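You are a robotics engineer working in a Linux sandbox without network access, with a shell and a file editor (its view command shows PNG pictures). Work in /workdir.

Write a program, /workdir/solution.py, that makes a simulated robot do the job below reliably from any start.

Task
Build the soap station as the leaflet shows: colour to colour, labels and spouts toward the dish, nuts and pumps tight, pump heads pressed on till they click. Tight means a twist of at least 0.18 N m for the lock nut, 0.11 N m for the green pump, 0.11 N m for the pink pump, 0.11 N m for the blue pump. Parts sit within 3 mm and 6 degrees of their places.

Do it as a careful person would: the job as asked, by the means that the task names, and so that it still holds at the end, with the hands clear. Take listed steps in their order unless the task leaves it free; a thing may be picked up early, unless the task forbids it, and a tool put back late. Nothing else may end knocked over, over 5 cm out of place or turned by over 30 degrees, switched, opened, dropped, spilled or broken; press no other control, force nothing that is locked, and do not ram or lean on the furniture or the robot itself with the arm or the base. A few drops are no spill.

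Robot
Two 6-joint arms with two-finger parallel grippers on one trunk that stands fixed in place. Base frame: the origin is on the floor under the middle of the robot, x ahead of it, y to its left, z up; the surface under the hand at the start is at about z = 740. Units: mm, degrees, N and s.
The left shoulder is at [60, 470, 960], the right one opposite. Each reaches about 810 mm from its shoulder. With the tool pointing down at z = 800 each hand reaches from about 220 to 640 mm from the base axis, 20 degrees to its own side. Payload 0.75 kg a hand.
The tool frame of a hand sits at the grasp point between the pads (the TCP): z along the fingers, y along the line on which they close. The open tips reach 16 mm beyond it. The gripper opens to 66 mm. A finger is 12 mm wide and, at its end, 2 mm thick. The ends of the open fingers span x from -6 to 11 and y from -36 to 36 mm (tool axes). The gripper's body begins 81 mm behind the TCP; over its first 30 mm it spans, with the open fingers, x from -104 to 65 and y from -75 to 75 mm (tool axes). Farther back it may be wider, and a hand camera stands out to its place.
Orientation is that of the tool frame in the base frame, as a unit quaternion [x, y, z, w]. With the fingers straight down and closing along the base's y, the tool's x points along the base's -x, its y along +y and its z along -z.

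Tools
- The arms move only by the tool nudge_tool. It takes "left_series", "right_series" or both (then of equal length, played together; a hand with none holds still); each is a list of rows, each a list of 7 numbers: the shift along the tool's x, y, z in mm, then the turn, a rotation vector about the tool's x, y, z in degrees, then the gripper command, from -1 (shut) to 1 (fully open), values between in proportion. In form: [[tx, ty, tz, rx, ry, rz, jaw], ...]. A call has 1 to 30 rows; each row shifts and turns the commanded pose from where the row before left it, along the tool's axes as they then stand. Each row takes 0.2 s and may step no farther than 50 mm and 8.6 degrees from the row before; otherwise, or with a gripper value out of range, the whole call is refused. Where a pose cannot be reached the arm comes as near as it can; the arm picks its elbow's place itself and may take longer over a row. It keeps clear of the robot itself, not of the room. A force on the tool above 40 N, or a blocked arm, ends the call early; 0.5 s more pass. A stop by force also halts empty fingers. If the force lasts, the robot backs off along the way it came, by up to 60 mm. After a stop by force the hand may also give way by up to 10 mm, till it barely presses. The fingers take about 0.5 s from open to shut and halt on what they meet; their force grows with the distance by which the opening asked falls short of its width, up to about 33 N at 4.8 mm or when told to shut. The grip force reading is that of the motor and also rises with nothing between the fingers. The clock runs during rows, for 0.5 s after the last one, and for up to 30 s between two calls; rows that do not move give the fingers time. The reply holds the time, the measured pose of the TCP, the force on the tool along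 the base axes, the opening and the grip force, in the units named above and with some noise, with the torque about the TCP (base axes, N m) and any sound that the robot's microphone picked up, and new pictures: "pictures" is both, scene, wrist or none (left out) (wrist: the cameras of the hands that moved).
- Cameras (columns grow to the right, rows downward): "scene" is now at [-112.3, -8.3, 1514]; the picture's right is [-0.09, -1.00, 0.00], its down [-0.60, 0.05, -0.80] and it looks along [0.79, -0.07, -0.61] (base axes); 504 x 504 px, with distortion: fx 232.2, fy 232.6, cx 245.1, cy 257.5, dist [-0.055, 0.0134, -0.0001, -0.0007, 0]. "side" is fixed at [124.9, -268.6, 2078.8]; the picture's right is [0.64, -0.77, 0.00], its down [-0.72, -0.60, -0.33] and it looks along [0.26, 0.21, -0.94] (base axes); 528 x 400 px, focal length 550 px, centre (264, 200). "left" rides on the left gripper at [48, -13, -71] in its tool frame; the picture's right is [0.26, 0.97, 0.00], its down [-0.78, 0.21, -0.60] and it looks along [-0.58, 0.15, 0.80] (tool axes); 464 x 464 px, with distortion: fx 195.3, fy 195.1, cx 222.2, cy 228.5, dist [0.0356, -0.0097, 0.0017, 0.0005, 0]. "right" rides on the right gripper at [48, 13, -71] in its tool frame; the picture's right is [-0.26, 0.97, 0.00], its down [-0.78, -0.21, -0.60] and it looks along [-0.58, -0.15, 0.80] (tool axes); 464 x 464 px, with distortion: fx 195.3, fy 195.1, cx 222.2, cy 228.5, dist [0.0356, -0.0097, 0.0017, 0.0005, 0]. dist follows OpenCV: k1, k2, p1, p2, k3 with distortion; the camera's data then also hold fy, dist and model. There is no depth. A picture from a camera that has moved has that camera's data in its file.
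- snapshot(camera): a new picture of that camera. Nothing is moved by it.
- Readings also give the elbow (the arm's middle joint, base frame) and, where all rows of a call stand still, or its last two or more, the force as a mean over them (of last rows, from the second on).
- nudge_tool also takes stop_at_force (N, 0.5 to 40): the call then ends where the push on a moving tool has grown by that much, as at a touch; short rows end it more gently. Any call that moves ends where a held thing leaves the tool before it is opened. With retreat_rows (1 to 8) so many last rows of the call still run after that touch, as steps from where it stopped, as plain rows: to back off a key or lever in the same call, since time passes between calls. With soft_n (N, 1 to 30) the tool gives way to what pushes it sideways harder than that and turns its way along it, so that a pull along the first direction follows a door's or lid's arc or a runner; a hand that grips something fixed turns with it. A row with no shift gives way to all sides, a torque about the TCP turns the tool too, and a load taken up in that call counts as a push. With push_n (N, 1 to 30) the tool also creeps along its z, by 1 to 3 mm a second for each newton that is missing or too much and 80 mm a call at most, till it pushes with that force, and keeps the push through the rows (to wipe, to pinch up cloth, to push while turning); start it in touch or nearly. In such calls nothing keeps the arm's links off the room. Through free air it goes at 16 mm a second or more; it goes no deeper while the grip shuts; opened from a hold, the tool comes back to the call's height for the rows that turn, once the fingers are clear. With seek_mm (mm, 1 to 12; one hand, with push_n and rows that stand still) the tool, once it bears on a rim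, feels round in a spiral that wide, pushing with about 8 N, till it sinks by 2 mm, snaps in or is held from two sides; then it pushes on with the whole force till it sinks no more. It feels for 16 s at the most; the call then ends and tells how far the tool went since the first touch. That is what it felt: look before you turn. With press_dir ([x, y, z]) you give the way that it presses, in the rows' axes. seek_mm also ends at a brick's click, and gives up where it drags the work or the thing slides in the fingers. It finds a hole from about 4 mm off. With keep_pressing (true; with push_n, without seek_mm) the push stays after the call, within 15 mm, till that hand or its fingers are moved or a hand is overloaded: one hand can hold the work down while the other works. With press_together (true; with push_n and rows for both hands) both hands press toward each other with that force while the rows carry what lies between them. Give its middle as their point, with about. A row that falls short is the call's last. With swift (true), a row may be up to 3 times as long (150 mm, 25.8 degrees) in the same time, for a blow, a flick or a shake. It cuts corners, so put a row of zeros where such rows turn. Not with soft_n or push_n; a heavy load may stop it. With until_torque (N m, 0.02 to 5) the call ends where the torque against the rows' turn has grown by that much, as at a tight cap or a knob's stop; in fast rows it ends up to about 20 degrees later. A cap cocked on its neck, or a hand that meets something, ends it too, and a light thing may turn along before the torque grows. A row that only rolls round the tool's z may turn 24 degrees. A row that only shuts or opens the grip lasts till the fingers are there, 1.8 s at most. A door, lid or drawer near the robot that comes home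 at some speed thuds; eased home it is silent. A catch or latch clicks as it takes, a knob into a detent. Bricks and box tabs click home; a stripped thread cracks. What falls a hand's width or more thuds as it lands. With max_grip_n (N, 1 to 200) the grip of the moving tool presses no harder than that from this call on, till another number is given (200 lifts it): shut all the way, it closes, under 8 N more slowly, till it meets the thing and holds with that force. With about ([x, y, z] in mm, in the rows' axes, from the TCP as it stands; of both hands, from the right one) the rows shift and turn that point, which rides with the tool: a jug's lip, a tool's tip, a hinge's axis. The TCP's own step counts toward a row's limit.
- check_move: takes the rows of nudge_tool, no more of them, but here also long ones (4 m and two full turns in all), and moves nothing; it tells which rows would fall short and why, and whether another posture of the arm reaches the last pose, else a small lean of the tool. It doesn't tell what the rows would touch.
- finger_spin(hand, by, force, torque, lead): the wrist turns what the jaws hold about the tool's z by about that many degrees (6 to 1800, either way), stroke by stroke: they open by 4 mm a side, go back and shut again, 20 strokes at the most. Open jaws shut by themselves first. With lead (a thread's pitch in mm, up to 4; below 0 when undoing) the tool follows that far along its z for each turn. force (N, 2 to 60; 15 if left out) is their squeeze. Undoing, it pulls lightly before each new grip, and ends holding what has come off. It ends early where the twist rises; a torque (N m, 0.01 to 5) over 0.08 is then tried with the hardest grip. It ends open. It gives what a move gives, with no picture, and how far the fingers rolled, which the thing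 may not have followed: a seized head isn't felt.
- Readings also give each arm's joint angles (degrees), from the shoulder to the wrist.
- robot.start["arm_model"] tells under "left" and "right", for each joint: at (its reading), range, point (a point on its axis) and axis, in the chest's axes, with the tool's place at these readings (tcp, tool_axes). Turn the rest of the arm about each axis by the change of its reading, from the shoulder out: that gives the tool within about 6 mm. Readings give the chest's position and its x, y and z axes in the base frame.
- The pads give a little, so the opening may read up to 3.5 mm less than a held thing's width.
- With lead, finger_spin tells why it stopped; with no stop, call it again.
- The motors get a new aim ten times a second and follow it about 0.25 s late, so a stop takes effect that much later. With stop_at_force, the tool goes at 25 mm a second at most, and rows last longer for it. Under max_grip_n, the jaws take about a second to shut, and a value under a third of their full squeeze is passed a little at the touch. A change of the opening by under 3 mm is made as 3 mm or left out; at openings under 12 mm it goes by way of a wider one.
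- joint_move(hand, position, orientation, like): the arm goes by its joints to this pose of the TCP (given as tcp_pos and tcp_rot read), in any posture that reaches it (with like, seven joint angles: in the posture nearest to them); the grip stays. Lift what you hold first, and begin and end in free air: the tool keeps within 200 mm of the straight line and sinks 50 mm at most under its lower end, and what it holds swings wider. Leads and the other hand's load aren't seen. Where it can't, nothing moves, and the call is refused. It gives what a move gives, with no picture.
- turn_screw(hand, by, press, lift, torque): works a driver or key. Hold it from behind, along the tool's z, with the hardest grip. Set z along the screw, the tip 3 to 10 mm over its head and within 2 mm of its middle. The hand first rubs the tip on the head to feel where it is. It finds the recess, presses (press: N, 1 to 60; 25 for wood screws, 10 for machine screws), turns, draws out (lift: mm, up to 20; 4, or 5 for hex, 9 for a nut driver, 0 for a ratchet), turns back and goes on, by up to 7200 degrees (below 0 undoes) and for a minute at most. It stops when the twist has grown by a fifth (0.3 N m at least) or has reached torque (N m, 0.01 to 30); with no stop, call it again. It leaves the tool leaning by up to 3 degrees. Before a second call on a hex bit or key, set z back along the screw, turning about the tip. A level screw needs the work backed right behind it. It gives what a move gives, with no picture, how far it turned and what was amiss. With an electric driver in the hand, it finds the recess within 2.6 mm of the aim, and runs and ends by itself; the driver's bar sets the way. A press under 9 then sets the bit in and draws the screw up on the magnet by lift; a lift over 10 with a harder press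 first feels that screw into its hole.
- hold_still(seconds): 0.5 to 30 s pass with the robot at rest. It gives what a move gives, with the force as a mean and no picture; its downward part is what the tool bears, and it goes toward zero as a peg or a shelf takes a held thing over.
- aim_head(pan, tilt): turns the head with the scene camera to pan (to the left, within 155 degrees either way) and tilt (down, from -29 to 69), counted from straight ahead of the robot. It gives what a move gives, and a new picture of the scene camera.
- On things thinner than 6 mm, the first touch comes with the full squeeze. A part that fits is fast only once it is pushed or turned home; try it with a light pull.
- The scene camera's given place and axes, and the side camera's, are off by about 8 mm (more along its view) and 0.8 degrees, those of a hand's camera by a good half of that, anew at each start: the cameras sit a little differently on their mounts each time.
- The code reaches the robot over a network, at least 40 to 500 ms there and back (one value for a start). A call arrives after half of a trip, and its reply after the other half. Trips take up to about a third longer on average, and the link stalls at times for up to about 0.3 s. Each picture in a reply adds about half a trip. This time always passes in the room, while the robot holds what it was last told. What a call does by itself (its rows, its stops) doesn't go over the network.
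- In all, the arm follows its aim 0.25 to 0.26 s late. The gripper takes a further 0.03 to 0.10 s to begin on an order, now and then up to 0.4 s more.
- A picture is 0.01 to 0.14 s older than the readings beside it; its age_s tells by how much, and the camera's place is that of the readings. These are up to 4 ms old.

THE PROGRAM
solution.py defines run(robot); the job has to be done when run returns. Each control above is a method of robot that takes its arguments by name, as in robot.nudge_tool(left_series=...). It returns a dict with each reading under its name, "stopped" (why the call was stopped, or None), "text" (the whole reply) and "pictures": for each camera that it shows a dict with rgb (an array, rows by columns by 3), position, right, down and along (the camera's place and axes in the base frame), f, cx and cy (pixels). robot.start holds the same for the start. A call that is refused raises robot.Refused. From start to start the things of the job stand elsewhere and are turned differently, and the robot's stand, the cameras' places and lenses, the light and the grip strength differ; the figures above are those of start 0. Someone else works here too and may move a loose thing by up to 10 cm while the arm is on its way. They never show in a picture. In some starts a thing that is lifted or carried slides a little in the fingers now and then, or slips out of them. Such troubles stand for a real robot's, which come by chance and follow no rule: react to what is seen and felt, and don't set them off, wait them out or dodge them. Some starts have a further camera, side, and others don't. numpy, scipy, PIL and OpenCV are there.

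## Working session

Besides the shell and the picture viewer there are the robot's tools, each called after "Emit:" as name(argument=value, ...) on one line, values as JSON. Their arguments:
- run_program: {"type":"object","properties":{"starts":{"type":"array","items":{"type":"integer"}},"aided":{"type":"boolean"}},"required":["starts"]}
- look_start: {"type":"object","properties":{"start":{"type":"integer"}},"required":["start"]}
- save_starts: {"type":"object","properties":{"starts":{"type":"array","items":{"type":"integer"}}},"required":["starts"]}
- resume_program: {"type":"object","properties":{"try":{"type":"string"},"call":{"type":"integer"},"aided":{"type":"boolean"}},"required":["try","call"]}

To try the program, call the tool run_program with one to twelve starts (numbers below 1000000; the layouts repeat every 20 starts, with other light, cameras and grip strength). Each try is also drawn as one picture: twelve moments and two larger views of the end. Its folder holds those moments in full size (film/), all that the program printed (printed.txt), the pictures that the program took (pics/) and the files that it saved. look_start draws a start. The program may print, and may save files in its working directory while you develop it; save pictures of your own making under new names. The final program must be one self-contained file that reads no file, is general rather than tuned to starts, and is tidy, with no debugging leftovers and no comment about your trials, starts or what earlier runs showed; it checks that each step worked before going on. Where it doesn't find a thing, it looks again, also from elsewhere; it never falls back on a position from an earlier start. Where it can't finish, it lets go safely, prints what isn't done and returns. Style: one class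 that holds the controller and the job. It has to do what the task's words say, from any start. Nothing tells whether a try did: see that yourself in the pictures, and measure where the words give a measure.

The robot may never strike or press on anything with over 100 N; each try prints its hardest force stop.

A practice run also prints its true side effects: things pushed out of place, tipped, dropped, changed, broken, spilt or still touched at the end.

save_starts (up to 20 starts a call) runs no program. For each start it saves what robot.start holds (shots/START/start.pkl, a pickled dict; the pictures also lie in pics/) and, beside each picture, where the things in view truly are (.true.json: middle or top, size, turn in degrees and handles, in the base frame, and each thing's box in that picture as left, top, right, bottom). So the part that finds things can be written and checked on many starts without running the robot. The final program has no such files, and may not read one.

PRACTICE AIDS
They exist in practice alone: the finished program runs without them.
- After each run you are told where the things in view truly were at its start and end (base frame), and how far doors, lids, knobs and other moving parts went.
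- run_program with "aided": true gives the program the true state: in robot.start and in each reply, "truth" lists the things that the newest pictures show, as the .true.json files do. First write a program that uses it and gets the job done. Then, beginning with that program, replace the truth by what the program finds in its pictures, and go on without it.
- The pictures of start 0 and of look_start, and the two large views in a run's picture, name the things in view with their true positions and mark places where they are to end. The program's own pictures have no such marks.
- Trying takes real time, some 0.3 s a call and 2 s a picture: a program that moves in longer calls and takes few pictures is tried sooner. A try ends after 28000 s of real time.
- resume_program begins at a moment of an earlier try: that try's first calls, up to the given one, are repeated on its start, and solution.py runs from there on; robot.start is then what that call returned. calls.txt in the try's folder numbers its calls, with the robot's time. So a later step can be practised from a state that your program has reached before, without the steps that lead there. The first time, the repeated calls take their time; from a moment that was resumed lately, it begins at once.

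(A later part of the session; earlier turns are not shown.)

```bash
cd /workdir && cat src/b_vision.py
```

```text
# ---------------------------------------------------------------- outlines of things
# An outline is a table of samples along a thing's edges. Each has a point, the edge's direction,
# the normals of the two faces that meet there, the radius of the rounding between them, and the
# colour contrast that is expected across it: against the background, and between the two faces.

PLANES = 14
NONE = (0, 0, 0, 0)
BRIGHT = (1 / 75, 1 / 75, 1 / 75, 0)
FAINT = (1 / 40, 1 / 40, 1 / 40, 0)
DARK = (-1 / 50, -1 / 50, -1 / 50, 0)
EITHER = (1 / 50, 1 / 50, 1 / 50, 1)
WOOD = (1 / 25, 0, -1 / 25, 0)
HUE = {'green': (-1 / 22, 1 / 15, -1 / 47, 0), 'pink': (1 / 22, -1 / 22, 0, 0), 'blue': (-1 / 22, 0, 1 / 22, 0)}


def edge(a, b, face, other, outer, crease=NONE, radius=0.0, step=3.0):
    a, b = np.array(a, float), np.array(b, float)
    count = max(1, round(norm(b - a) / step))
    points = a + np.outer((np.arange(count) + 0.5) / count, b - a)
    return np.c_[points, np.tile(np.r_[unit(b - a), face, other, radius, outer, crease], (count, 1))]


def ring(centre, radius, face, outer, crease=NONE, hole=False, rounding=0.0, step=2.5):
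    """The rim of a disc or of a hole in a face that looks up (face 1) or down (face -1)."""
    count = max(12, round(2 * np.pi * radius / step))
    rows = []
    for angle in np.arange(count) * 360 / count:
        out = heading(angle)
        wall = -out if hole else out
        rows.append(np.r_[centre + out * radius - rounding * (wall + face * Z), np.cross(Z, out),
                          face * Z, wall, rounding, outer, crease])
    return np.array(rows)


def rectangle(x, y, z, face, outer, crease=NONE, hole=False, radius=0.0, corner=1.5, step=3.0):
    """The rim of a rectangular face or of a hole in a face; x and y are its extents."""
    s, rows = -1 if hole else 1, []
    for side, i in ((-1, 0), (1, 1)):
        level, across, along = z - face * radius, y[i] - side * s * radius, x[i] - side * s * radius
        rows.append(edge((x[0] + corner, across, level), (x[1] - corner, across, level),
                         face * Z, side * s * Y, outer, crease, radius, step))
        rows.append(edge((along, y[0] + corner, level), (along, y[1] - corner, level),
                         face * Z, side * s * X, outer, crease, radius, step))
    return np.vstack(rows)


def corners(x, y, z, outer, radius=0.0, step=3.0):
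    """The four upright edges of a box."""
    return np.vstack([edge((x[i] - a * radius, y[j] - b * radius, z[0]), (x[i] - a * radius, y[j] - b * radius, z[1]),
                           a * X, b * Y, outer, NONE, radius, step)
                      for (i, a), (j, b) in itertools.product(((0, -1), (1, 1)), repeat=2)])


def barrel(x, y, z, radius, outer, step=2.5):
    """The sides of an upright cylinder."""
    return corners((x - radius, x + radius), (y - radius, y + radius), z, outer, radius, step)


def solid(points):
    """The convex body round these points: its corners, its bounding planes and samples of its skin."""
    hull = ConvexHull(np.array(points, float))
    planes = np.unique(hull.equations.round(3), axis=0)
    skin = []
    for triangle in hull.points[hull.simplices]:
        count = int(np.ptp(triangle, axis=0).max() / 4) + 1
        a, b = np.nonzero(np.tri(count + 1)[::-1])
        skin.append(np.c_[a, b, count - a - b] @ triangle / count)
    skin = np.vstack(skin)
    return Record(corners=hull.points[hull.vertices], planes=np.resize(planes, (PLANES, 4)),
                  skin=skin[np.unique((skin / 3.5).round(), axis=0, return_index=True)[1]])


def box(x, y, z):
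    return solid(list(itertools.product(x, y, z)))


def cylinder(x, y, z, radius):
    return solid([heading(angle) * radius + (x, y, level) for angle in range(0, 360, 30) for level in z])


def shape(edges, solids, **traits):
    corners, skin = (np.vstack([getattr(body, part) for body in solids]) for part in ('corners', 'skin'))
    centre = (corners.min(0) + corners.max(0)) / 2
    return Record(edges=np.vstack(edges), planes=np.array([body.planes for body in solids]), corners=corners,
                  skin=skin, centre=centre, size=norm(corners - centre, axis=1).max(), **traits)


def distances(planes, points):
    """How far each point lies outside the nearest of these solids, at least; below zero inside."""
    return (planes[..., :3] @ points.T + planes[..., 3:]).max(1).min(0)


def hidden(planes, points, eye, grow=-1.2):
    """Which of the points lie behind one of these solids, seen from the eye."""
    start = planes[..., :3] @ points.T + planes[..., 3:] - grow
    fall = start - (planes[..., :3] @ eye + planes[..., 3] - grow)[..., None] + 1e-9
    enter, leave = np.where(fall > 0, start / fall, 0).max(1), np.where(fall < 0, start / fall, 1).min(1)
    return (np.minimum(leave, 1) > np.maximum(enter, 0)).any(0)


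def visible_edges(model, eye):
    """Point, direction, inward direction and contrast of the samples that show from the eye."""
    e = model.edges
    centre, along, face, other, radius = e[:, :3], e[:, 3:6], e[:, 6:9], e[:, 9:12], e[:, 12:13]
    sight = unit(eye - centre)
    first, second = (face * sight).sum(1) > 0, (other * sight).sum(1) > 0
    outer = first != second
    out = unit(np.cross(along, sight))
    out *= np.sign((out * (face + other)).sum(1, keepdims=True))
    points = centre + radius * np.where(outer[:, None], out, unit(face + other))
    inward = np.where(outer[:, None], -out, -other)
    cue = np.where(outer[:, None], e[:, 13:17], e[:, 17:21])
    keep = (first | second) & cue.any(1)
    keep[keep] = ~hidden(model.planes, points[keep], eye)
    return points[keep], along[keep], inward[keep], cue[keep]


# ---------------------------------------------------------------- pictures

GAMMA = 2.2


def make_view(picture):
    fy = picture.get('fy', picture['f'])
    axes = Rotation.from_matrix(np.array([picture['right'], picture['down'], picture['along']]).T).as_matrix()
    rgb = np.asarray(picture['rgb'], np.float32)
    return Record(rgb=rgb, light=cv2.GaussianBlur((rgb / 255) ** GAMMA, (0, 0), 0.6), blurred={},
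                  pose=frame(axes, picture['position']), covered=np.zeros(rgb.shape[:2], np.float32),
                  matrix=np.array([[picture['f'], 0, picture['cx']], [0, fy, picture['cy']], [0, 0, 1]]),
                  dist=np.asarray(picture.get('dist', np.zeros(5)), float), things=[])


def pixels(view, points):
    """Where points, given in the camera's frame, show in the picture."""
    depth = np.maximum(points[..., 2], 1e-3)
    x, y = np.clip(points[..., 0] / depth, -1.6, 1.6), np.clip(points[..., 1] / depth, -1.6, 1.6)
    k1, k2, p1, p2, k3 = view.dist
    r2 = x * x + y * y
    gain = 1 + r2 * (k1 + r2 * (k2 + r2 * k3))
    u = x * gain + 2 * p1 * x * y + p2 * (r2 + 2 * x * x)
    v = y * gain + p1 * (r2 + 2 * y * y) + 2 * p2 * x * y
    return np.stack([u, v], -1) * view.matrix.diagonal()[:2] + view.matrix[:2, 2]


def rays(view, uv):
    flat = cv2.undistortPoints(np.asarray(uv, float).reshape(-1, 1, 2), view.matrix, view.dist).reshape(-1, 2)
    return np.c_[flat, np.ones(len(flat))]


def on_level(view, uv, z):
    """The points at height z that show at these pixels."""
    ray = rays(view, uv) @ view.pose[:3, :3].T
    return view.pose[:3, 3] + ray * (z - view.pose[2, 3]) / np.minimum(ray[:, 2:], -1e-3)


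def lookup(image, uv, outside=None):
    grid = np.asarray(uv, np.float32).reshape(len(uv), -1, 2)
    border = (dict(borderMode=cv2.BORDER_REPLICATE) if outside is None
              else dict(borderMode=cv2.BORDER_CONSTANT, borderValue=(outside,) * 4))
    return cv2.remap(image, grid, None, cv2.INTER_LINEAR, **border).reshape(uv.shape[:-1] + image.shape[2:])


def blurred(view, sigma):
    if sigma not in view.blurred:
        view.blurred[sigma] = cv2.GaussianBlur(view.rgb, (0, 0), sigma)
    return view.blurred[sigma]


def in_sight(view, points, behind=()):
    """Which points (camera frame) are in the picture and clear of the fingers and of other things."""
    uv = pixels(view, points)
    clear = (points[:, 2] > 10) & (lookup(view.covered, uv, 1) < 0.5)
    clear &= (uv > 3).all(1) & (uv < np.array(view.rgb.shape[1::-1]) - 4).all(1)
    for model, pose in behind:
        centre, back = place(pose, model.centre), inv(pose)
        near = clear & (norm(np.cross(unit(points), centre), axis=1) < model.size + 2)
        if near.any():
            clear[near] = ~hidden(model.planes, place(back, points[near] - 3 * unit(points[near])), back[:3, 3], 0.7)
    return clear


def project_edges(view, model, pose, behind):
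    """A model's visible samples in the picture: pixel, inward normal, contrast, and motion per unit twist."""
    points, along, inward, cue = visible_edges(model, inv(pose)[:3, 3])
    if len(points):
        keep = in_sight(view, place(pose, points), behind)
        points, along, inward, cue = points[keep], along[keep], inward[keep], cue[keep]
    if len(points) < 6:
        return None
    uv = pixels(view, place(pose, points))
    slope = np.stack([pixels(view, place(pose, points + 0.1 * axis)) - uv for axis in (X, Y, Z)], -1) / 0.1
    tangent = np.einsum('nij,nj->ni', slope, along)
    normal = unit(tangent[:, ::-1] * (1, -1))
    normal *= np.sign(np.einsum('ni,nij,nj->n', normal, slope, inward))[:, None]
    motion = np.concatenate([slope, np.cross(points[:, None], slope) * RAD], -1)
    return Record(uv=uv, normal=normal, cue=cue, motion=motion, points=points,
                  weight=np.minimum(norm(tangent, axis=1), 1.0))


def contrast(image, uv, normal, cue, gap):
    """The contrast across the edge at uv (samples by trials), in units of a plain edge."""
    step = normal[:, None] * gap
    value = np.einsum('nkc,nc->nk', lookup(image, uv + step) - lookup(image, uv - step), cue[:, :3])
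    return np.where(cue[:, 3:] > 0, np.abs(value), value)


def search_pose(view, model, pose, cov, behind=()):
    """Searches the poses that cov allows for the one whose outline best lies on the picture's edges."""
    rng = np.random.default_rng(0)
    start, root = pose, np.linalg.cholesky(cov + 1e-9 * np.eye(6))
    mean, factor = np.zeros(6), np.eye(6) * 1.2
    for _ in range(7):
        pose = start @ twist(root @ mean)
        seen = project_edges(view, model, pose, behind)
        if seen is None:
            break
        pick = slice(None, None, len(seen.uv) // 130 + 1)
        motion = seen.motion[pick] @ root
        reach = np.sqrt(((motion @ factor) ** 2).sum((1, 2)).mean())
        if reach < 0.8:
            break
        sigma = float(np.clip(round(reach / 5), 1, 4))
        trials = rng.standard_normal((900, 6)) @ factor.T
        trials[0] = 0
        uv = seen.uv[pick, None] + (motion @ trials.T).transpose(0, 2, 1)
        value = contrast(blurred(view, sigma), uv, seen.normal[pick], seen.cue[pick], 1.2 * sigma)
        value = value / (np.abs(value) + 1) * (1 - lookup(view.covered, uv, 1))
        score = np.average(value, 0, seen.weight[pick]) - 0.004 * ((mean + trials) ** 2).sum(1)
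        best = trials[np.argsort(-score)[:25]]
        centre = best[:3].mean(0)
        factor = np.linalg.cholesky(0.6 * (best - centre).T @ (best - centre) / len(best) + 0.05 * factor @ factor.T)
        mean = mean + centre
    return start @ twist(root @ mean)


def find_edges(view, seen, reach):
    """For each sample: how far inward the picture's edge lies (pixels), and how plain it is (0 to 1)."""
    offsets = np.arange(-reach - 1.5, reach + 1.75, 0.5)
    uv = seen.uv[:, None] + offsets[:, None] * seen.normal[:, None]
    side = seen.normal[:, None, ::-1] * (1, -1)
    light = sum(lookup(view.light, uv + k * side) for k in (-1, 0, 1)) / 3
    inner, outer = light[:, 4:], light[:, :-4]
    seeming, linear = (np.einsum('nkc,nc->nk', step, seen.cue[:, :3]) for step in (
        255 * (inner ** (1 / GAMMA) - outer ** (1 / GAMMA)), inner - outer))
    seeming, linear = (np.where(seen.cue[:, 3:] > 0, np.abs(a), a) for a in (seeming, linear))
    before, mid, after, seeming = linear[:, :-2], linear[:, 1:-1], linear[:, 2:], seeming[:, 1:-1]
    peak = (mid >= before) & (mid > after) & (seeming > 0.2) & (lookup(view.covered, uv[:, 3:-3], 1) < 0.5)
    plain = np.where(peak, seeming / (np.abs(seeming) + 1), 0)
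    k = np.argmax(plain * np.exp(-0.5 * (offsets[3:-3] / reach) ** 2), 1)
    before, mid, after, plain = (a[np.arange(len(k)), k] for a in (before, mid, after, plain))
    return offsets[k + 3] + np.clip(0.25 * (after - before) / np.maximum(2 * mid - before - after, 1e-9), -1, 1), plain


def fit_pose(view, model, pose, cov, behind=(), search=True):
    """Fits a model to a picture, from a pose (camera frame) whose covariance is cov (model frame).

    The result tells the pose, its covariance, what the picture alone says of it (info), the share of
    the outline that was found, and how far the pose lies from the one expected (in deviations).
    """
    expected, prior = pose, inv(cov + 1e-8 * np.eye(6))
    if search:
        pose = search_pose(view, model, pose, cov, behind)
    for reach in (4, 3, 2.5, 2):
        seen = project_edges(view, model, pose, behind)
        if seen is None:
            return Record(pose=expected, cov=cov, info=np.zeros((6, 6)), pull=np.zeros(6), share=0.0, count=0, off=0.0)
        offset, plain = find_edges(view, seen, reach)
        slope = np.einsum('ni,nij->nj', seen.normal, seen.motion)
        away, step = untwist(inv(expected) @ pose), np.zeros(6)
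        for _ in range(4):
            miss = offset - slope @ step
            weight = 2 * seen.weight * plain / (1 + (miss / (0.3 * reach)) ** 2) ** 2
            info = (slope.T * weight) @ slope
            step = np.linalg.solve(info + prior, slope.T @ (weight * offset) - prior @ away)
        pose = pose @ twist(step)
    away = untwist(inv(expected) @ pose)
    found = np.minimum(2.5 * plain, 1) * (np.abs(miss) < 1.0)
    return Record(pose=pose, cov=inv(info + prior), info=info, pull=slope.T @ (weight * miss),
                  share=np.average(found, 0, seen.weight), count=(found * seen.weight).sum(),
                  off=np.sqrt(away @ prior @ away))
```

```bash
cd /workdir && cat src/b_xsearch.py src/c_things.py src/d_arm.py
```

```text
# ---------------------------------------------------------------- finding a thing anywhere


def edge_field(views, grid, z, cue):
    """The edges that the views show at height z, as complex numbers over a grid; of twice the angle where either contrast will do."""
    total, count = 0, 0
    for view in views:
        points = place(inv(view.pose), np.dstack([grid, np.full(grid.shape[:2], z)]))
        uv = pixels(view, points)
        free = (1 - lookup(view.covered, uv, 1)) * (points[..., 2] > 10)
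        down, across = np.gradient(lookup(blurred(view, 1.0), uv) @ np.float32(cue[:3]))
        slope = down + 1j * across
        total = total + free * slope / (np.abs(slope) + 0.3) * (slope / (np.abs(slope) + 1e-6) if cue[3] else 1)
        count = count + free
    return (total / np.maximum(count, 0.6 * len(views))).astype(np.complex64)


def likely_poses(views, model, rest, centre, radius, cell):
    """Yields the poses, like rest but turned and within radius of centre, where a model's outline from above shows best."""
    outline = Record(edges=model.edges.copy(), planes=model.planes)
    outer, crease = outline.edges[:, 13:17], outline.edges[:, 17:]
    crease[crease.any(1)] = outer[crease.any(1) & ((outer * crease).sum(1) < 0)] = EITHER
    points, _, inward, cues = visible_edges(outline, place(inv(rest), 5000 * Z))
    points, inward = place(rest, points), unit((inward @ rest[:3, :3].T)[:, :2]) @ (1, 1j)
    pick = slice(None, None, len(points) // 70 + 1)
    spots, levels, inward, cues = points[pick, :2] @ (1, 1j) / cell, (points[pick, 2] / 3).round() * 3, inward[pick], cues[pick]
    inner, margin = int(radius / cell), int(np.abs(spots).max()) + 2
    steps = cell * np.arange(-inner - margin, inner + margin + 1)
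    grid = np.dstack(np.meshgrid(centre[0] + steps, centre[1] + steps, indexing='ij'))
    field = functools.cache(lambda z, cue: edge_field(views, grid, z, cue))
    period = model.period if rest[2, 2] > 0.9 else 360
    yaws = np.linspace(0, period, int(period * RAD * margin / 2.5) + 1, endpoint=False)
    scores = np.zeros((len(yaws), 2 * inner + 1, 2 * inner + 1), np.float32)
    for score, spin in zip(scores, np.exp(1j * yaws * RAD)):
        for spot, z, normal, cue in zip(spots * spin, levels, inward * spin, cues):
            i, j = margin + round(spot.real), margin + round(spot.imag)
            part = field(z, tuple(cue))[i:i + len(score), j:j + len(score)]
            score += (part * np.complex64(normal ** -(1 + cue[3]))).real
    for _ in range(60):
        k, i, j = np.unravel_index(scores.argmax(), scores.shape)
        yield upright(*grid[margin + i, margin + j], 0, yaws[k]) @ rest
        scores[np.abs(wrap(yaws - yaws[k], period or 360)) < 25, max(i - 2, 0):i + 3, max(j - 2, 0):j + 3] = -np.inf


def fit_views(views, model, pose, sigmas, others):
    """Fits a model to several pictures at once; tells the pose, and the share and number of outline samples found."""
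    cov, jitter = spread(sigmas, frame(pose[:3, :3].T)), spread((0.7, 0.7, 0.7, 0.3, 0.3, 0.3))
    start, doubt = pose, cov
    for _ in range(2):
        info, pull, fits = inv(cov), -inv(cov) @ untwist(inv(start) @ pose), []
        for view in views:
            camera = inv(view.pose)
            fit = fit_pose(view, model, camera @ pose, doubt + jitter, [(other, camera @ at) for other, at in others], False)
            trust = inv(np.eye(6) + fit.info @ jitter)
            info, pull = info + trust @ fit.info, pull + trust @ (fit.info @ untwist(inv(camera @ pose) @ fit.pose) + fit.pull)
            fits.append(fit)
        pose, doubt = pose @ twist(np.linalg.solve(info, pull)), inv(info)
    count = sum(fit.count for fit in fits)
    return Record(pose=pose, count=count, share=count / (sum(fit.count / (fit.share + 1e-9) for fit in fits) + 10))


def label_evidence(views, pose, hue, others):
    """Above zero as far as the views show a label on a bottle's front face, below zero as far as they show none."""
    levels = np.repeat([12, 16, 20, 76, 78, 35, 42, 49, 56, 63], 5)
    spots, evidence = place(pose, np.c_[np.tile(np.linspace(-11, 11, 5), 10), np.full(50, -22.2), levels]), 0.0
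    for view in views:
        camera, facing = inv(view.pose), unit(view.pose[:3, 3] - spots[37]) @ -pose[:3, 1]
        clear = in_sight(view, place(camera, spots), [(model, camera @ at) for model, at in others])
        if facing > 0.12 and clear[:25].sum() > 3 and clear[25:].sum() > 6:
            colours = lookup(view.rgb, pixels(view, place(camera, spots))[None])[0]
            tint = colours @ hue[:3] / (colours.mean(1) + 1) * 100
            plain, middle = np.median(tint[:25][clear[:25]]), np.median(tint[25:][clear[25:]])
            if plain > 1:
                evidence += np.clip(1.2 - 2 * middle / plain, -1, 1) * min(facing / 0.3, 1) * min(clear[25:].mean() * 2, 1)
    return evidence
# ---------------------------------------------------------------- the gripper and the things of the job

TABLE, TRAY_FLOOR, TALLEST = 740.0, 744.0, 125.0
TIP = 16.0
COLOURS = ('green', 'pink', 'blue')
POCKETS, POSTS, ROW = (-57.0, 0.0, 57.0), (-106.0, 106.0), 35.0
BAR_TOP, STAND_HALF = 105.0, np.array([120.0, 65.0])


def finger_model(side):
    """One finger of the shut gripper, in the tool frame."""
    near, far, heel, root = np.array([(9.8, -0.8, 13.7), (-0.5, -0.8, 13.7), (20.75, 21, -39), (-23.85, 5.3, -55)]) * (1, side, 1)
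    ridge, spine = near + np.outer((0.05, 0.7), heel - near), far + np.outer((0.04, 0.8), root - far)
    edges = [edge(*ridge, unit((1, 0, -1)), unit((0.4, 0, 1)), DARK, step=1.5),
             edge(*spine, X, -X - 0.3 * side * Y, DARK, step=1.5),
             edge(near - X, far + X, -Z, Z - side * Y, DARK, step=1.5)]
    cuts = (((-0.5, 9.5), (-0.5, 2), TIP), ((-18.5, 20.5), (4, 21), -39))
    blade = [(x, side * y, z) for xs, ys, z in cuts for x in xs for y in ys]
    return shape(edges, [solid(blade), box((-24, 24), (side * 4, side * 26), (-81, -39))])


def stand_model():
    edges = [rectangle((-119.8, 119.8), (5.15, 64.85), 32, 1, BRIGHT, BRIGHT),
             edge((-119, -64.85, 18), (119, -64.85, 18), Z, -Y, BRIGHT, BRIGHT),
             rectangle((-76.25, 76.25), (-57.1, -10.8), 18, 1, FAINT, FAINT, hole=True)]
    edges += [rectangle((x - 22.95, x + 22.95), (ROW - 22.95, ROW + 22.95), 32, 1, BRIGHT, BRIGHT, hole=True)
              for x in POCKETS]
    solids = [box((-120, 120), (-65, 65), (4, 12)), box((-120, 120), (-65, -57), (4, 18)),
              box((-120, 120), (-11, 5), (4, 18)), box((-120, 120), (5, 12), (4, 32)), box((-120, 120), (58, 65), (4, 32))]
    for x in POSTS:
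        s = np.sign(x)
        edges += [edge((s * 119.8, -64, 18), (s * 119.8, 4, 18), Z, s * X, BRIGHT, BRIGHT),
                  barrel(x, ROW, (36, 95), 6, EITHER), barrel(x, ROW, (101, 116), 3.75, EITHER)]
        solids += [box((s * 76.3, s * 120), (-65, 5), (4, 18)), box((s * 80, s * 120), (5, 65), (4, 32)),
                   box((s * 23, s * 34), (5, 65), (4, 32)), cylinder(x, ROW, (32, 97), 6), cylinder(x, ROW, (97, 119), 3.75)]
    return shape(edges, solids, period=360)


def dish_model():
    length, width = (-75, 75), (-22, 22)
    return shape([rectangle(length, width, 15.8, 1, BRIGHT, BRIGHT, radius=0.9, corner=6)], [box(length, width, (0, 16))], period=180)


def grid_model():
    length, edges, solids = (-71, 71), [], [box((-71, 71), (-18, 18), (17, 20))]
    for s in (-1, 1):
        rail = sorted((s * 18, s * 15.6))
        edges += [edge((-70, s * 18, z), (70, s * 18, z), face * Z, s * Y, DARK, FAINT, step=4) for z, face in ((20, 1), (0, -1))]
        edges += [corners(length, rail, (1, 16), DARK, step=1), edge((s * 71, -18, 20), (s * 71, 18, 20), Z, s * X, EITHER, step=1.5)]
        edges += [edge((s * x, -12, 20), (s * x, 12, 20), Z, s * X, NONE, FAINT, step=8) for x in np.linspace(-67.45, 71, 18)]
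        solids.append(box(length, rail, (0, 20)))
    return shape(edges, solids, period=180)


def bar_model():
    length, width = (-118.9, 118.9), (-18.9, 18.9)
    holes = [(x, 12.1) for x in POCKETS] + [(x, 4.75) for x in POSTS]
    return shape([rectangle(length, width, 7.9, 1, WOOD, BRIGHT), rectangle(length, width, 0, -1, WOOD)]
                 + [ring(np.array([x, 0, 7.9]), radius, 1, WOOD, BRIGHT, hole=True) for x, radius in holes],
                 [box(length, width, (0, 8))], period=180)


def supports_model():
    """The blocks under the bar, in its frame."""
    return shape([np.zeros((0, 21))], [box((s * 62, s * 88), (-25, 25), (-12, -2)) for s in (-1, 1)], period=180)


def nut_model():
    return shape([ring(Z * 18.6, 12.3, 1, EITHER, rounding=2, step=1.5), ring(ORIGIN, 12.3, -1, EITHER, step=1.5),
                  ring(Z * 18.6, 10.7, 1, NONE, BRIGHT, step=2), barrel(0, 0, (2, 16), 12.3, EITHER, step=1.5)],
                 [cylinder(0, 0, (0, 18.6), 12.3)], period=0)


def bottle_model(colour):
    hue, side = HUE[colour], (-21.85, 21.85)
    return shape([corners(side, side, (5, 78), hue, 3.5), rectangle(side, side, 83.05, 1, hue, radius=3.5, corner=5),
                  rectangle(side, side, 0, -1, hue, radius=3.5, corner=5), barrel(0, 0, (92, 110), 11.05, hue),
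                  ring(Z * 112.3, 11.05, 1, hue, rounding=1), ring(Z * 112.3, 7.5, 1, BRIGHT, BRIGHT, hole=True, step=2)],
                 [box((-21.5, 21.5), (-21.5, 21.5), (0, 83)), cylinder(0, 0, (83, 112), 11)], period=360)


def pump_model(colour):
    hue = HUE[colour]
    return shape([ring(Z * 18.4, 15.05, 1, hue, rounding=1.5, step=1.5), ring(ORIGIN, 15.05, -1, hue, step=1.5),
                  barrel(0, 0, (1, 16), 15.05, hue, 1.5), barrel(0, 0, (20, 27), 7.5, EITHER, 1.5),
                  ring(Z * 27.15, 7.5, 1, EITHER), barrel(0, 0, (29, 36), 3.75, EITHER, 1.5),
                  ring(Z * 38.2, 3.75, 1, EITHER, rounding=1), barrel(0, 0, (-68, -2), 2.5, EITHER, 4)],
                 [cylinder(0, 0, (0, 18.4), 15), cylinder(0, 0, (18, 27), 7.5), cylinder(0, 0, (27, 38), 3.75),
                  cylinder(0, 0, (-70, 0), 2.5)], period=0)


def head_model(colour):
    hue, levels = HUE[colour], ((1, 15.6), (-1, 14))
    spout = [edge((s, -52, z), (s, -13, z), face * Z, s * X, hue, radius=2, step=1.5) for s in (-1, 1) for face, z in levels]
    spout += [edge((-2, -52, z), (2, -52, z), face * Z, -Y, hue, radius=2, step=1.5) for face, z in levels]
    return shape([ring(Z * 17.5, 11.4, 1, hue, rounding=1.5, step=1.5), ring(ORIGIN, 11.4, -1, hue, step=1.5),
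                  barrel(0, 0, (1, 15), 11.4, hue, 1.5), *spout],
                 [cylinder(0, 0, (0, 17.5), 11.4), box((-3, 3), (-54, -10), (12, 17.5))], period=360)


def tray_model(rack):
    edges = [rectangle((-134.2, 134.2), (-114, 114), 14.3, 1, EITHER, radius=2, corner=12, step=5)]
    solids = [box((s * 129, s * 134), (-114, 114), (0, 14.5)) for s in (-1, 1)]
    solids += [box((-134, 134), (s * 109, s * 114), (0, 14.5)) for s in (-1, 1)]
    if rack:
        across, along = (-54.4, -18.4), (-97, 97)
        edges += [rectangle(across, along, 78, 1, EITHER, EITHER), rectangle(across, along, 64, -1, EITHER, corner=10)]
        solids += [box(across, along, (64, 78))] + [box(across, (s * 89, s * 97), (4, 64)) for s in (-1, 1)]
    return shape(edges, solids, period=360 if rack else 180)


def leaflet_model():
    up, face = np.array([(0.445, 0, 0.896), (-0.896, 0, 0.445)])
    a, b, c, d = outline = np.array([-210 * Y, 210 * Y, 210 * Y + 297 * up, -210 * Y + 297 * up])
    sides = ((a, b, -up), (b, (b + c) / 2, Y), (a, (a + d) / 2, -Y))
    return shape([edge(start, end, face, 0.1 * out - face, BRIGHT, step=8) for start, end, out in sides],
                 [solid([*outline, *outline + X])], period=360)


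@functools.cache
def model_of(name):
    first, *rest = name.split()
    if first in COLOURS:
        return {'bottle': bottle_model, 'pump': pump_model, 'head': head_model}[rest[0]](first)
    if rest == ['tray']:
        return tray_model(first == 'bottle')
    return {'stand': stand_model, 'dish': dish_model, 'grid': grid_model, 'bar': bar_model, 'nut': nut_model,
            'leaflet': leaflet_model, 'supports': supports_model}[first]()
# ---------------------------------------------------------------- what an arm can do

JOINT_LOW, JOINT_HIGH = np.array([-120, -30, 18, -100, 12, -168]), np.array([120, 78, 150, 100, 122, 168])
STIFFNESS = np.array([43, 265, 227, 10.4, 37, 10.4]) * 1000 * RAD * RAD  # N mm of work per square degree
ARM_ERRORS = (0.6, 0.4, 0.4, 2.2, 2.2, 2.2, 4, 4, 5, 0.5, 0.5, 0.5, 5, 5, 6, 0.3, 0.3, 0.3)  # joints, camera, shoulder
STROKE, UPRIGHT = 290.0, np.eye(4)
FINGERS = {side: finger_model(side) for side in (-1, 1)}
PALM = shape([np.zeros((0, 21))], [box((-28, 28), (-78, 78), (-110, -64)), box((-108, -20), (-29, 29), (-138, -79)),
                                   box((20, 68), (-29, 29), (-94, -58)), box((-38, 38), (-38, 38), (-225, -105))])
PLINTH = np.array([(190, y, z) for y in range(-600, 600, 5) for z in (810, 835)])  # the front edge of the robot's own stand
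FOREARM_BODY = shape([np.zeros((0, 21))], [cylinder(0, 0, (-FOREARM, 30), 42)])


def sag(q):
    """How far the joints come to rest beyond their aims under the arm's weight."""
    return np.array([0, 0.45 + 1.2 * np.sin(q[1] * RAD), 0.55, 0, 0, 0])


def friction(q):
    """How far an aim has to lead before its joint moves."""
    return np.array([0.26, 0.4 + 0.5 * np.sin(q[1] * RAD), 0.42, 0.1, 0.13, 0.25])


def effort(q):
    """How awkward a posture is; infinite beyond the joints' limits."""
    room = np.minimum(q - JOINT_LOW, JOINT_HIGH - q)
    cost = (np.maximum(1 - room / (10, 10, 27, 60, 25, 30), 0) ** 2) @ (1, 1, 6, 2, 2, 2) + np.abs(q[..., 5]) / 300
    return np.where(room.min(-1) < 0, np.inf, cost)


def pointing(point, yaw, tilt=0.0, lean=0.0):
    """The tool at a point, fingers down, its camera looking toward yaw, its fingers tilted that way too."""
    return upright(*point, yaw) @ turn(X, lean) @ turn(Y, 180 - tilt)


def pinch(point, yaw, tilt=0.0):
    """The tool's pose for holding with the ends of the pads, the fingertips reaching down to a point."""
    rise = 6 * abs(np.cos(tilt * RAD)) + 9.8 * max(np.sin(tilt * RAD), 0)
    return pointing(point + rise * Z, yaw, tilt) @ shift(z=6 - TIP)


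def withdrawn(tool, height):
    """A tool pose moved back from a grip: upward, as nearly as the plane between the fingers allows."""
    return shift(*height * unit(Z - tool[:3, 1] * tool[2, 1])) @ tool


def fingers_at(width):
    return [(model, shift(y=side * width / 2)) for side, model in FINGERS.items()]


def hand_at(tool, width):
    return [(model, tool @ pose) for model, pose in fingers_at(width)] + [(PALM, tool)]


def eased(steps):
    """The shares of a way after each row, with a gentle start and end."""
    sizes = np.r_[0.4, np.ones(max(int(np.ceil(steps - 0.8)), 0)), 0.4] if steps > 0.4 else np.ones(1)
    return np.cumsum(sizes) / sizes.sum()


def gap_to(points, bodies, limit):
    """The least distance, up to limit, between points and bodies, given as (model, pose)."""
    for model, pose in bodies:
        ends = place(pose, model.corners)
        near = points[points[:, 2] > ends[:, 2].min() - limit]
        near = near[((near > ends.min(0) - limit) & (near < ends.max(0) + limit)).all(1)]
        if len(near):
            limit = min(limit, distances(model.planes, place(inv(pose), near)).min())
        if limit < 0:
            break
    return limit


def crowding(tool, width, points):
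    """How near the hand comes to these points on its way down to a tool pose."""
    gap = gap_to(points, [body for z in (0, 15, 40, 70) for body in hand_at(withdrawn(tool, z), width + 8)], 6)
    return np.inf if gap < 0 else 3 * (1 - gap / 6) ** 2


def grips(width, low, yaws, at=(0, 0), tilts=range(-40, 51, 10), cost=0.0):
    """Ways to hold a thing, in its frame: across this width, with the fingertips low mm above its foot."""
    return [Record(pose=pinch(np.array([*at, low]), yaw, tilt), width=width, tilt=tilt, cost=cost) for yaw in yaws for tilt in tilts]


def long_grips(width, low):
    return [grip for x in (0, -30, 30) for grip in grips(width, low, LENGTHWISE, (x, 0), cost=abs(x) / 30)]


def handling(lift, entry, ways, poses=(UPRIGHT,), rest=0.0, twist=0.0, travel=0.0, makeshifts=()):
    """lift: the rise that frees a thing; entry and rest: how far above its seat it meets its opening and comes to lie;
    poses: how it may stand or lie on a floor; twist and travel: what its thread takes;
    makeshifts: grips that serve only to move it to a better place."""
    return Record(lift=lift, entry=entry, rest=rest, twist=twist, travel=travel, grips=ways, poses=poses, makeshifts=makeshifts)


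def lying(radius):
    return shift(z=radius) @ turn(Y, 90)


ROUND, LENGTHWISE, ANY_TILT = range(0, 360, 15), (0, 180), range(-120, 121, 10)
KINDS = {
    'dish': handling(30, 6, long_grips(44, 7.5)),
    'grid': handling(30, 11.8, long_grips(36, 12.5)),
    'bottle': handling(35, 20, grips(22, 88, ROUND, tilts=ANY_TILT), [UPRIGHT, lying(21.85)]),
    'bar': handling(40, 27.5, long_grips(37.8, 0), [UPRIGHT, shift(z=12)]),
    'nut': handling(30, 14, grips(24.6, 3, ROUND, tilts=ANY_TILT), [UPRIGHT, lying(12.3)], rest=7.7, twist=0.18, travel=2200),
    'pump': handling(95, 15.3, grips(30, 3, ROUND, tilts=ANY_TILT), [shift(z=74), lying(15)], rest=6, twist=0.11, travel=720,
                     makeshifts=grips(7.5, 23, ROUND, tilts=(70, 80, 90, -70, -80, -90), cost=2)),
    'head': handling(30, 11, grips(22.8, 3, (-120, -105, -90, -75, -60))
                     + grips(22.8, 3, (60, 75, 90, 105, 120), cost=0.5), rest=5.5),
}


def kind_of(name):
    return None if name.endswith('tray') else next((KINDS[word] for word in name.split() if word in KINDS), None)


def leaflet_steps(pockets, pumps):
    """The leaflet's panels, each a list of steps, with seats in the stand's frame; hosts are what a thing goes onto.

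    pockets tells where each colour goes, pumps in which order the pumps are taken.
    """
    def step(action, name, x, y, z, *hosts):
        return Record(action=action, name=name, seat=shift(x, y, z), hosts=hosts, costs=None, stuck=False, tries=0, checked=False)

    return [[step('put', 'dish', 0, -34, 12)],
            [step('put', 'grid', 0, -34, 16, 'dish')],
            [step('put', colour + ' bottle', x, ROW, 12) for colour, x in pockets.items()],
            [step('put', 'bar', 0, ROW, 97, *(colour + ' bottle' for colour in pockets))],
            [step(action, f'nut {k + 1}', x, ROW, BAR_TOP) for action in ('put', 'screw') for k, x in enumerate(POSTS)],
            [step(action, colour + ' pump', pockets[colour], ROW, 109, colour + ' bottle') for colour in pumps for action in ('put', 'screw')],
            [step(action, colour + ' head', x, ROW, 136, colour + ' pump') for colour, x in pockets.items() for action in ('put', 'press')]]
```

```bash
cd /workdir && cat src/e_core.py
```

```text
class Trouble(Exception):
    """A step did not work."""


class SoapStation:
    """Keeps an estimate of the arms' errors and of where the things are, moves the arms, and does the job."""

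    # ------------------------------------------------------------ the estimate

    def __init__(self, robot):
        self.robot, self.things, self.trays, self.rng = robot, {}, [], np.random.default_rng(0)
        self.panels, self.unexplored = [], TALLEST
        self.cov = np.zeros((0, 0))
        self.jitter = self.reserve(np.zeros(6))
        self.arms = [self.make_arm(name, side) for name, side in (('left', 1), ('right', -1))]
        self.read(robot.start)
        for arm in self.arms:
            arm.aim = arm.q - sag(arm.q)

    def reserve(self, sigmas):
        """Makes room in the covariance for further unknowns, and tells their indices."""
        first = len(self.cov)
        self.cov = np.pad(self.cov, (0, len(sigmas)))
        self.cov[first:, first:] = np.diag(np.square(sigmas))
        return np.arange(first, len(self.cov))

    def make_arm(self, name, side):
        start = self.robot.start
        shoulder = np.array([60.0, 470.0 * side, 0]) + start['chest position']
        sigmas = np.array(ARM_ERRORS)
        if side > 0:
            sigmas[[12, 13, 17]] = 0  # the left shoulder fixes the frame in which things are told
        return Record(name=name, side=side, shoulder=shoulder, base=shift(*shoulder), offset=np.zeros(6),
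                      mount=inv(self.tcp(start, name)) @ make_view(start['pictures'][name]).pose,
                      slot=self.reserve(sigmas), lead=np.zeros(6), jaw=1.0, held=None)

    def add_thing(self, name, pose, sigmas):
        """Takes a thing to lie loose at this pose, with these deviations along and about the base's axes."""
        slot = self.things[name].slot if name in self.things else self.reserve(np.zeros(6))
        thing = self.things.setdefault(name, Record(name=name, model=model_of(name), kind=kind_of(name), slot=slot))
        thing.seat, thing.turned, thing.twist, thing.clicked = None, 0.0, 0.0, False
        self.assume(thing, None, pose, sigmas, frame(pose[:3, :3].T))
        return thing

    def assume(self, thing, parent, pose, sigmas, about=np.eye(4)):
        """Starts afresh on where a thing is: at this pose, in the frame of a parent thing, a hand or the base."""
        thing.parent, thing.pose = parent, pose
        self.renew(thing.slot, 0)
        self.cov[np.ix_(thing.slot, thing.slot)] = spread(sigmas, about)

    def renew(self, slot, sigmas):
        self.cov[slot, :] = self.cov[:, slot] = 0
        self.cov[slot, slot] = np.square(sigmas)

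    def loosen(self, slot, sigmas):
        self.cov[slot, slot] += np.square(sigmas)

    def pose_of(self, item):
        """The true pose of a thing or of an arm's tool."""
        if item is None:
            return np.eye(4)
        if hasattr(item, 'shoulder'):
            return self.tool_at(item, item.q)
        return self.pose_of(item.parent) @ item.pose

    @staticmethod
    def tool_at(arm, q):
        return arm.base @ forward(ORIGIN, q + arm.offset)

    @staticmethod
    def joints_for(arm, tool):
        return inverse(ORIGIN, inv(arm.base) @ tool) - arm.offset

    def dependence(self, item):
        """The small motions of a thing or tool, in the base frame, that a unit of each unknown makes."""
        if item is None:
            return np.zeros((6, len(self.cov)))
        if hasattr(item, 'shoulder'):
            h = self.dependence(None)
            h[:, item.slot[:6]] = adjoint(item.base) @ jacobian(ORIGIN, item.q + item.offset)
            h[:, item.slot[12:]] = adjoint(item.base)
            h[:, self.jitter] = adjoint(self.pose_of(item))
        else:
            h = self.dependence(item.parent)
            h[:, item.slot] = adjoint(self.pose_of(item))
        return h

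    def match(self, view, model, pose, dependence, behind=(), doubt=0.0):
        """Fits a model, expected at pose, to a hand's picture; doubt is a further covariance of that pose."""
        arm = view.arm
        camera = self.pose_of(arm) @ arm.mount
        h = dependence - self.dependence(arm)
        h[:, arm.slot[6:12]] -= adjoint(camera)
        h = adjoint(inv(pose)) @ h
        expected, cov = inv(camera) @ pose, h @ self.cov @ h.T + spread((0.15,) * 6) + doubt
        fit = fit_pose(view, model, expected, cov, [(other, inv(camera) @ at) for other, at in behind])
        fit.h, fit.prior, fit.away = h, cov, untwist(inv(expected) @ fit.pose)
        return fit

    def absorb(self, fit, least):
        """Corrects the estimate by a fit, if that is convincing."""
        fit.good = fit.share >= least and fit.count >= 14 and fit.off < 6
        if fit.good:
            gain = self.cov @ fit.h.T @ inv(np.eye(6) + fit.info @ (fit.prior + spread((0.02 * norm(fit.away),) * 6)))
            self.correct(gain @ (fit.info @ fit.away + fit.pull))
            self.cov -= gain @ fit.info @ fit.h @ self.cov
            self.cov = (self.cov + self.cov.T) / 2
        return fit

    def correct(self, change):
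        for arm in self.arms:
            arm.offset = arm.offset + change[arm.slot[:6]]
            arm.mount = arm.mount @ twist(change[arm.slot[6:12]])
            arm.base = arm.base @ twist(change[arm.slot[12:]])
        for thing in self.things.values():
            thing.pose = thing.pose @ twist(change[thing.slot])

    def see(self, view, thing, least=0.5):
        """Measures a thing in the newest picture, allowing that it has slid if it then fits clearly better."""
        known = view, thing.model, self.pose_of(thing), self.dependence(thing), self.bodies(thing)
        fit = self.match(*known)
        if fit.share < 0.8 or fit.off > 4:
            doubt = self.slack(thing)
            slid = self.match(*known, doubt)
            if slid.share > least + 0.1 and slid.count > 1.15 * fit.count * (fit.off < 4) + 8:
                self.cov[np.ix_(thing.slot, thing.slot)] += doubt
                fit = slid
        return self.absorb(fit, least)

    def watch(self, view, *things):
        return [self.see(view, thing) for thing in things]

    def slack(self, thing):
        """The covariance of the ways in which a thing may have slid: in the fingers, on its seat or on the table."""
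        if hasattr(thing.parent, 'shoulder'):
            return spread((3, 0.3, 3, 1, 5, 2), inv(thing.pose) @ shift(z=10))
        if thing.parent is not None:
            return spread((0.3, 0.3, 3, 0.3, 0.3, 0) if thing.kind.twist else (1.5, 1.5, 3, 2, 2, 3))
        return spread((5, 5, 0.5, 0.3, 0.3, 4), frame(thing.pose[:3, :3].T))

    def see_fingers(self, view):
        """Measures where the camera sits on the hand, from the outline of the empty fingers."""
        arm, bare = view.arm, Record(**{**vars(view), 'covered': 0 * view.covered})
        parts = fingers_at(arm.width)
        edges = [np.c_[place(pose, model.edges[:, :3]), model.edges[:, 3:]] for model, pose in parts]
        both = shape(edges, [box((0, 1), (0, 1), (100, 101))])
        fit = self.absorb(self.match(bare, both, self.pose_of(arm), self.dependence(arm)), 0.6)
        self.cover(view)
        return fit

    def cover(self, view):
        """Marks the part of a hand's picture that its fingers hide."""
        height, width = view.covered.shape
        uv = np.stack(np.meshgrid(np.arange(1.5, width, 4), np.arange(1.5, height, 4)), -1)
        ends, mask = 150 * rays(view, uv), False
        for model, pose in fingers_at(view.arm.width):
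            camera = inv(pose) @ view.arm.mount
            mask = mask | hidden(model.planes, place(camera, ends), camera[:3, 3], 1.5)
        view.covered = cv2.resize(mask.reshape(uv.shape[:2]).astype(np.float32), (width, height))

    # ------------------------------------------------------------ moving

    @staticmethod
    def tcp(reply, name):
        return frame(Rotation.from_quat(reply[name + '_tcp_rot']).as_matrix(), reply[name + '_tcp_pos'])

    def read(self, reply):
        for arm in self.arms:
            arm.q = inverse(arm.shoulder, self.tcp(reply, arm.name))
            arm.width = reply[arm.name + '_grip_width']
        self.reply = reply

    def play(self, arm, aims, look=False, **options):
        """Sends the arm's aim through these joint angles, one a row, and returns a picture if asked to look."""
        rows, at = [], forward(ORIGIN, arm.aim)
        for aim in [*aims, aims[-1]]:
            goal = forward(ORIGIN, aim)
            step = untwist(inv(at) @ goal)
            count = int(max(norm(step[:3]) / 49, norm(step[3:]) / 8.5)) + 1
            for left in range(count, 0, -1):
                step = untwist(inv(at) @ goal) / left
                rows.append([*map(float, step), arm.jaw])
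                at = at @ twist(step)
        arm.aim = aims[-1]
        for first in range(0, len(rows), 30):
            view = self.nudge(arm, rows[first:first + 30], look and first + 30 >= len(rows), **options)
            if self.reply['stopped']:
                arm.aim, arm.lead = arm.q, np.zeros(6)
                if not options:
                    raise Trouble(f'the {arm.name} arm was stopped: {self.reply["stopped"]}')
                break
        return view

    def nudge(self, arm, rows, look, **options):
        self.read(self.robot.nudge_tool(**{arm.name + '_series': rows}, pictures='wrist' if look else 'none', **options))
        if not look:
            return None
        view = make_view(self.reply['pictures'][arm.name])
        view.arm, view.q = arm, arm.q
        self.cover(view)
        self.renew(self.jitter, (0.2, 0.2, 0.2, 0.08, 0.08, 0.08))
        self.loosen(arm.slot[:6], 0.015)
        return view

    def follow(self, arm, path, look=False, push=None, **options):
        """Moves through joint angles, each aim leading its joint by the friction. With push (N), it expects contact."""
        aims, aim, last, moved = [], arm.aim, arm.q, np.zeros(6, bool)
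        for q in path:
            moving = np.abs(q - last) > 0.04
            last = np.where(moving, q, last)
            arm.lead = np.where(moving, np.sign(q - (path[len(aims) - 1] if aims else arm.q)), arm.lead)
            moved |= moving
            aim = np.where(moved, last - sag(q) + arm.lead * friction(q), aim)
            aims.append(aim)
        if push is not None:
            strain = self.strain(arm, path[-1], push)
            aims += [aim + strain * share for share in eased(norm(push) / 3)]
        view = self.play(arm, aims, look, **options)
        if push is None:
            rest, band = arm.q - sag(arm.q), friction(arm.q)
            arm.aim = np.where(moved, 0.3 * arm.aim + 0.7 * (rest + arm.lead * band), np.clip(arm.aim, rest - band, rest + band))
        return view

    def strain(self, arm, q, force):
        """The lead of the aims that makes the tool push with this force."""
        motion = adjoint(inv(shift(*self.tool_at(arm, q)[:3, 3])) @ arm.base) @ jacobian(ORIGIN, q + arm.offset)
        return motion[:3].T @ force / STIFFNESS

    def line(self, arm, start, goal, pace=25.0):
        """The joint angles along a straight way, at pace mm a row."""
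        step = untwist(inv(start) @ goal)
        shares = eased(max(norm(step[:3]) / pace, norm(step[3:]) / min(7, pace / 2)))
        return [self.joints_for(arm, start @ twist(step * share)) for share in shares]

    def swing(self, arm, start, goal, pace):
        """The joint angles along an even way between two postures."""
        tools = [forward(ORIGIN, start + (goal - start) * share) for share in np.linspace(0, 1, 7)]
        steps = np.array([untwist(inv(a) @ b) for a, b in zip(tools, tools[1:])])
        rows = 6 * max(norm(steps[:, :3], axis=1).max() / pace, norm(steps[:, 3:], axis=1).max() / 8)
        return [start + (goal - start) * share for share in eased(rows)]

    def slide(self, arm, goal, pace=25.0, **options):
        return self.follow(arm, self.line(arm, self.pose_of(arm), goal, pace), **options)

    def relax(self, arm):
        """Takes the strain off the joints, so that the hand stays where it is when it lets go."""
        arm.lead = np.zeros(6)
        self.play(arm, [arm.aim + (arm.q - sag(arm.q) - arm.aim) * share for share in (0.4, 0.8, 1)])

    def look(self, arm):
        return self.play(arm, [arm.aim], look=True)

    def set_jaws(self, arm, width, look=False, **options):
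        arm.jaw = float(np.clip(width / 33 - 1, -1, 1))
        return self.play(arm, [arm.aim], look, **options)

    # ------------------------------------------------------------ keeping clear

    def bodies(self, *but):
        return [(thing.model, self.pose_of(thing)) for thing in self.things.values() if all(thing is not other for other in but)]

    def obstacles(self, *but):
        return np.vstack([place(pose, model.skin) for model, pose in self.bodies(*but)] + [PLINTH])

    def clearance(self, arm, q, points, width, load=None, limit=20.0):
        """The least distance, up to limit, of hand, forearm and load (model, pose in the hand) from points and table."""
        frames = [arm.base @ link for link in links(ORIGIN, q + arm.offset)]
        bodies = hand_at(frames[6], width) + ([(load[0], frames[6] @ load[1])] if load else [])
        height = min(place(pose, model.corners)[:, 2].min() for model, pose in bodies) - self.floor_at(frames[6][:3, 3])
        return gap_to(points, bodies + [(FOREARM_BODY, frames[3])], min(limit, height - self.unexplored))

    def raised(self, arm, q, level):
        """A posture with the tool as at q but no lower than level, drawn toward the shoulder as far as need be."""
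        tool = self.tool_at(arm, q)
        tool[2, 3] = max(tool[2, 3], level)
        inward = unit((arm.shoulder - tool[:3, 3]) * (1, 1, 0))
        for pull in range(0, 200, 10):
            above = self.joints_for(arm, shift(*inward * pull) @ tool)
            if above[2] > min(q[2], 32) - 0.1:
                break
        above[5] = q[5] + wrap(above[5] - q[5])
        return np.clip(above, np.minimum(q, JOINT_LOW), np.maximum(q, JOINT_HIGH))

    def travel(self, arm, goal, look=False, margin=14.0):
        """Goes to a tool pose in free air, by the lowest way that keeps clear of everything."""
        end = self.joints_for(arm, goal)
        load = (arm.held.model, arm.held.pose) if arm.held else None
        points, width = self.obstacles(arm.held), arm.width if arm.held else max(arm.width, 33 * (arm.jaw + 1))
        ends = [(self.tool_at(arm, q)[:3, 3], self.clearance(arm, q, points, width, load)) for q in (arm.q, end)]

        def spare(q):
            at = self.tool_at(arm, q)[:3, 3]
            needed = min(margin, *(gap - 1.5 + 0.15 * norm(at - point) for point, gap in ends))
            return self.clearance(arm, q, points, width, load, margin) - needed

        best = None
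        for level in range(770 if arm.held else 890, 1080, 30):
            stops = [arm.q, self.raised(arm, arm.q, level), self.raised(arm, end, level), end]
            legs = [(a, b) for a, b in zip(stops, stops[1:]) if np.abs(a - b).max() > 0.05] or [(arm.q, end)]
            least = min(spare(q) for a, b in legs for q in self.swing(arm, a, b, 14))
            if best is None or least > best[0]:
                best = least, legs
            if least >= 0:
                break
        if best[0] < -margin / 2:
            raise Trouble(f'the {arm.name} arm has no clear way')
        path = [q for a, b in best[1] for q in self.swing(arm, a, b, 30 if arm.held else 44)]
        return self.follow(arm, path, look)

    def park(self, arm):
        self.travel(arm, pointing(arm.shoulder + (250, 40 * arm.side, 70), 0))

    def make_room(self, arm):
        for other in self.arms:
            if other is not arm and norm(self.pose_of(other)[:2, 3] - other.shoulder[:2]) > 300:
                self.park(other)

    def viewpoint(self, arm, target, distance, yaw, tilt, lean=0.0):
        """The tool pose from which the hand's camera shows a point in the free part of its picture."""
        tool = pointing(ORIGIN, yaw, tilt, lean)
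        return shift(*target - place(tool, arm.mount[:3, 3] + distance * unit((-0.33, 0.08 * arm.side, 0.94)))) @ tool
```

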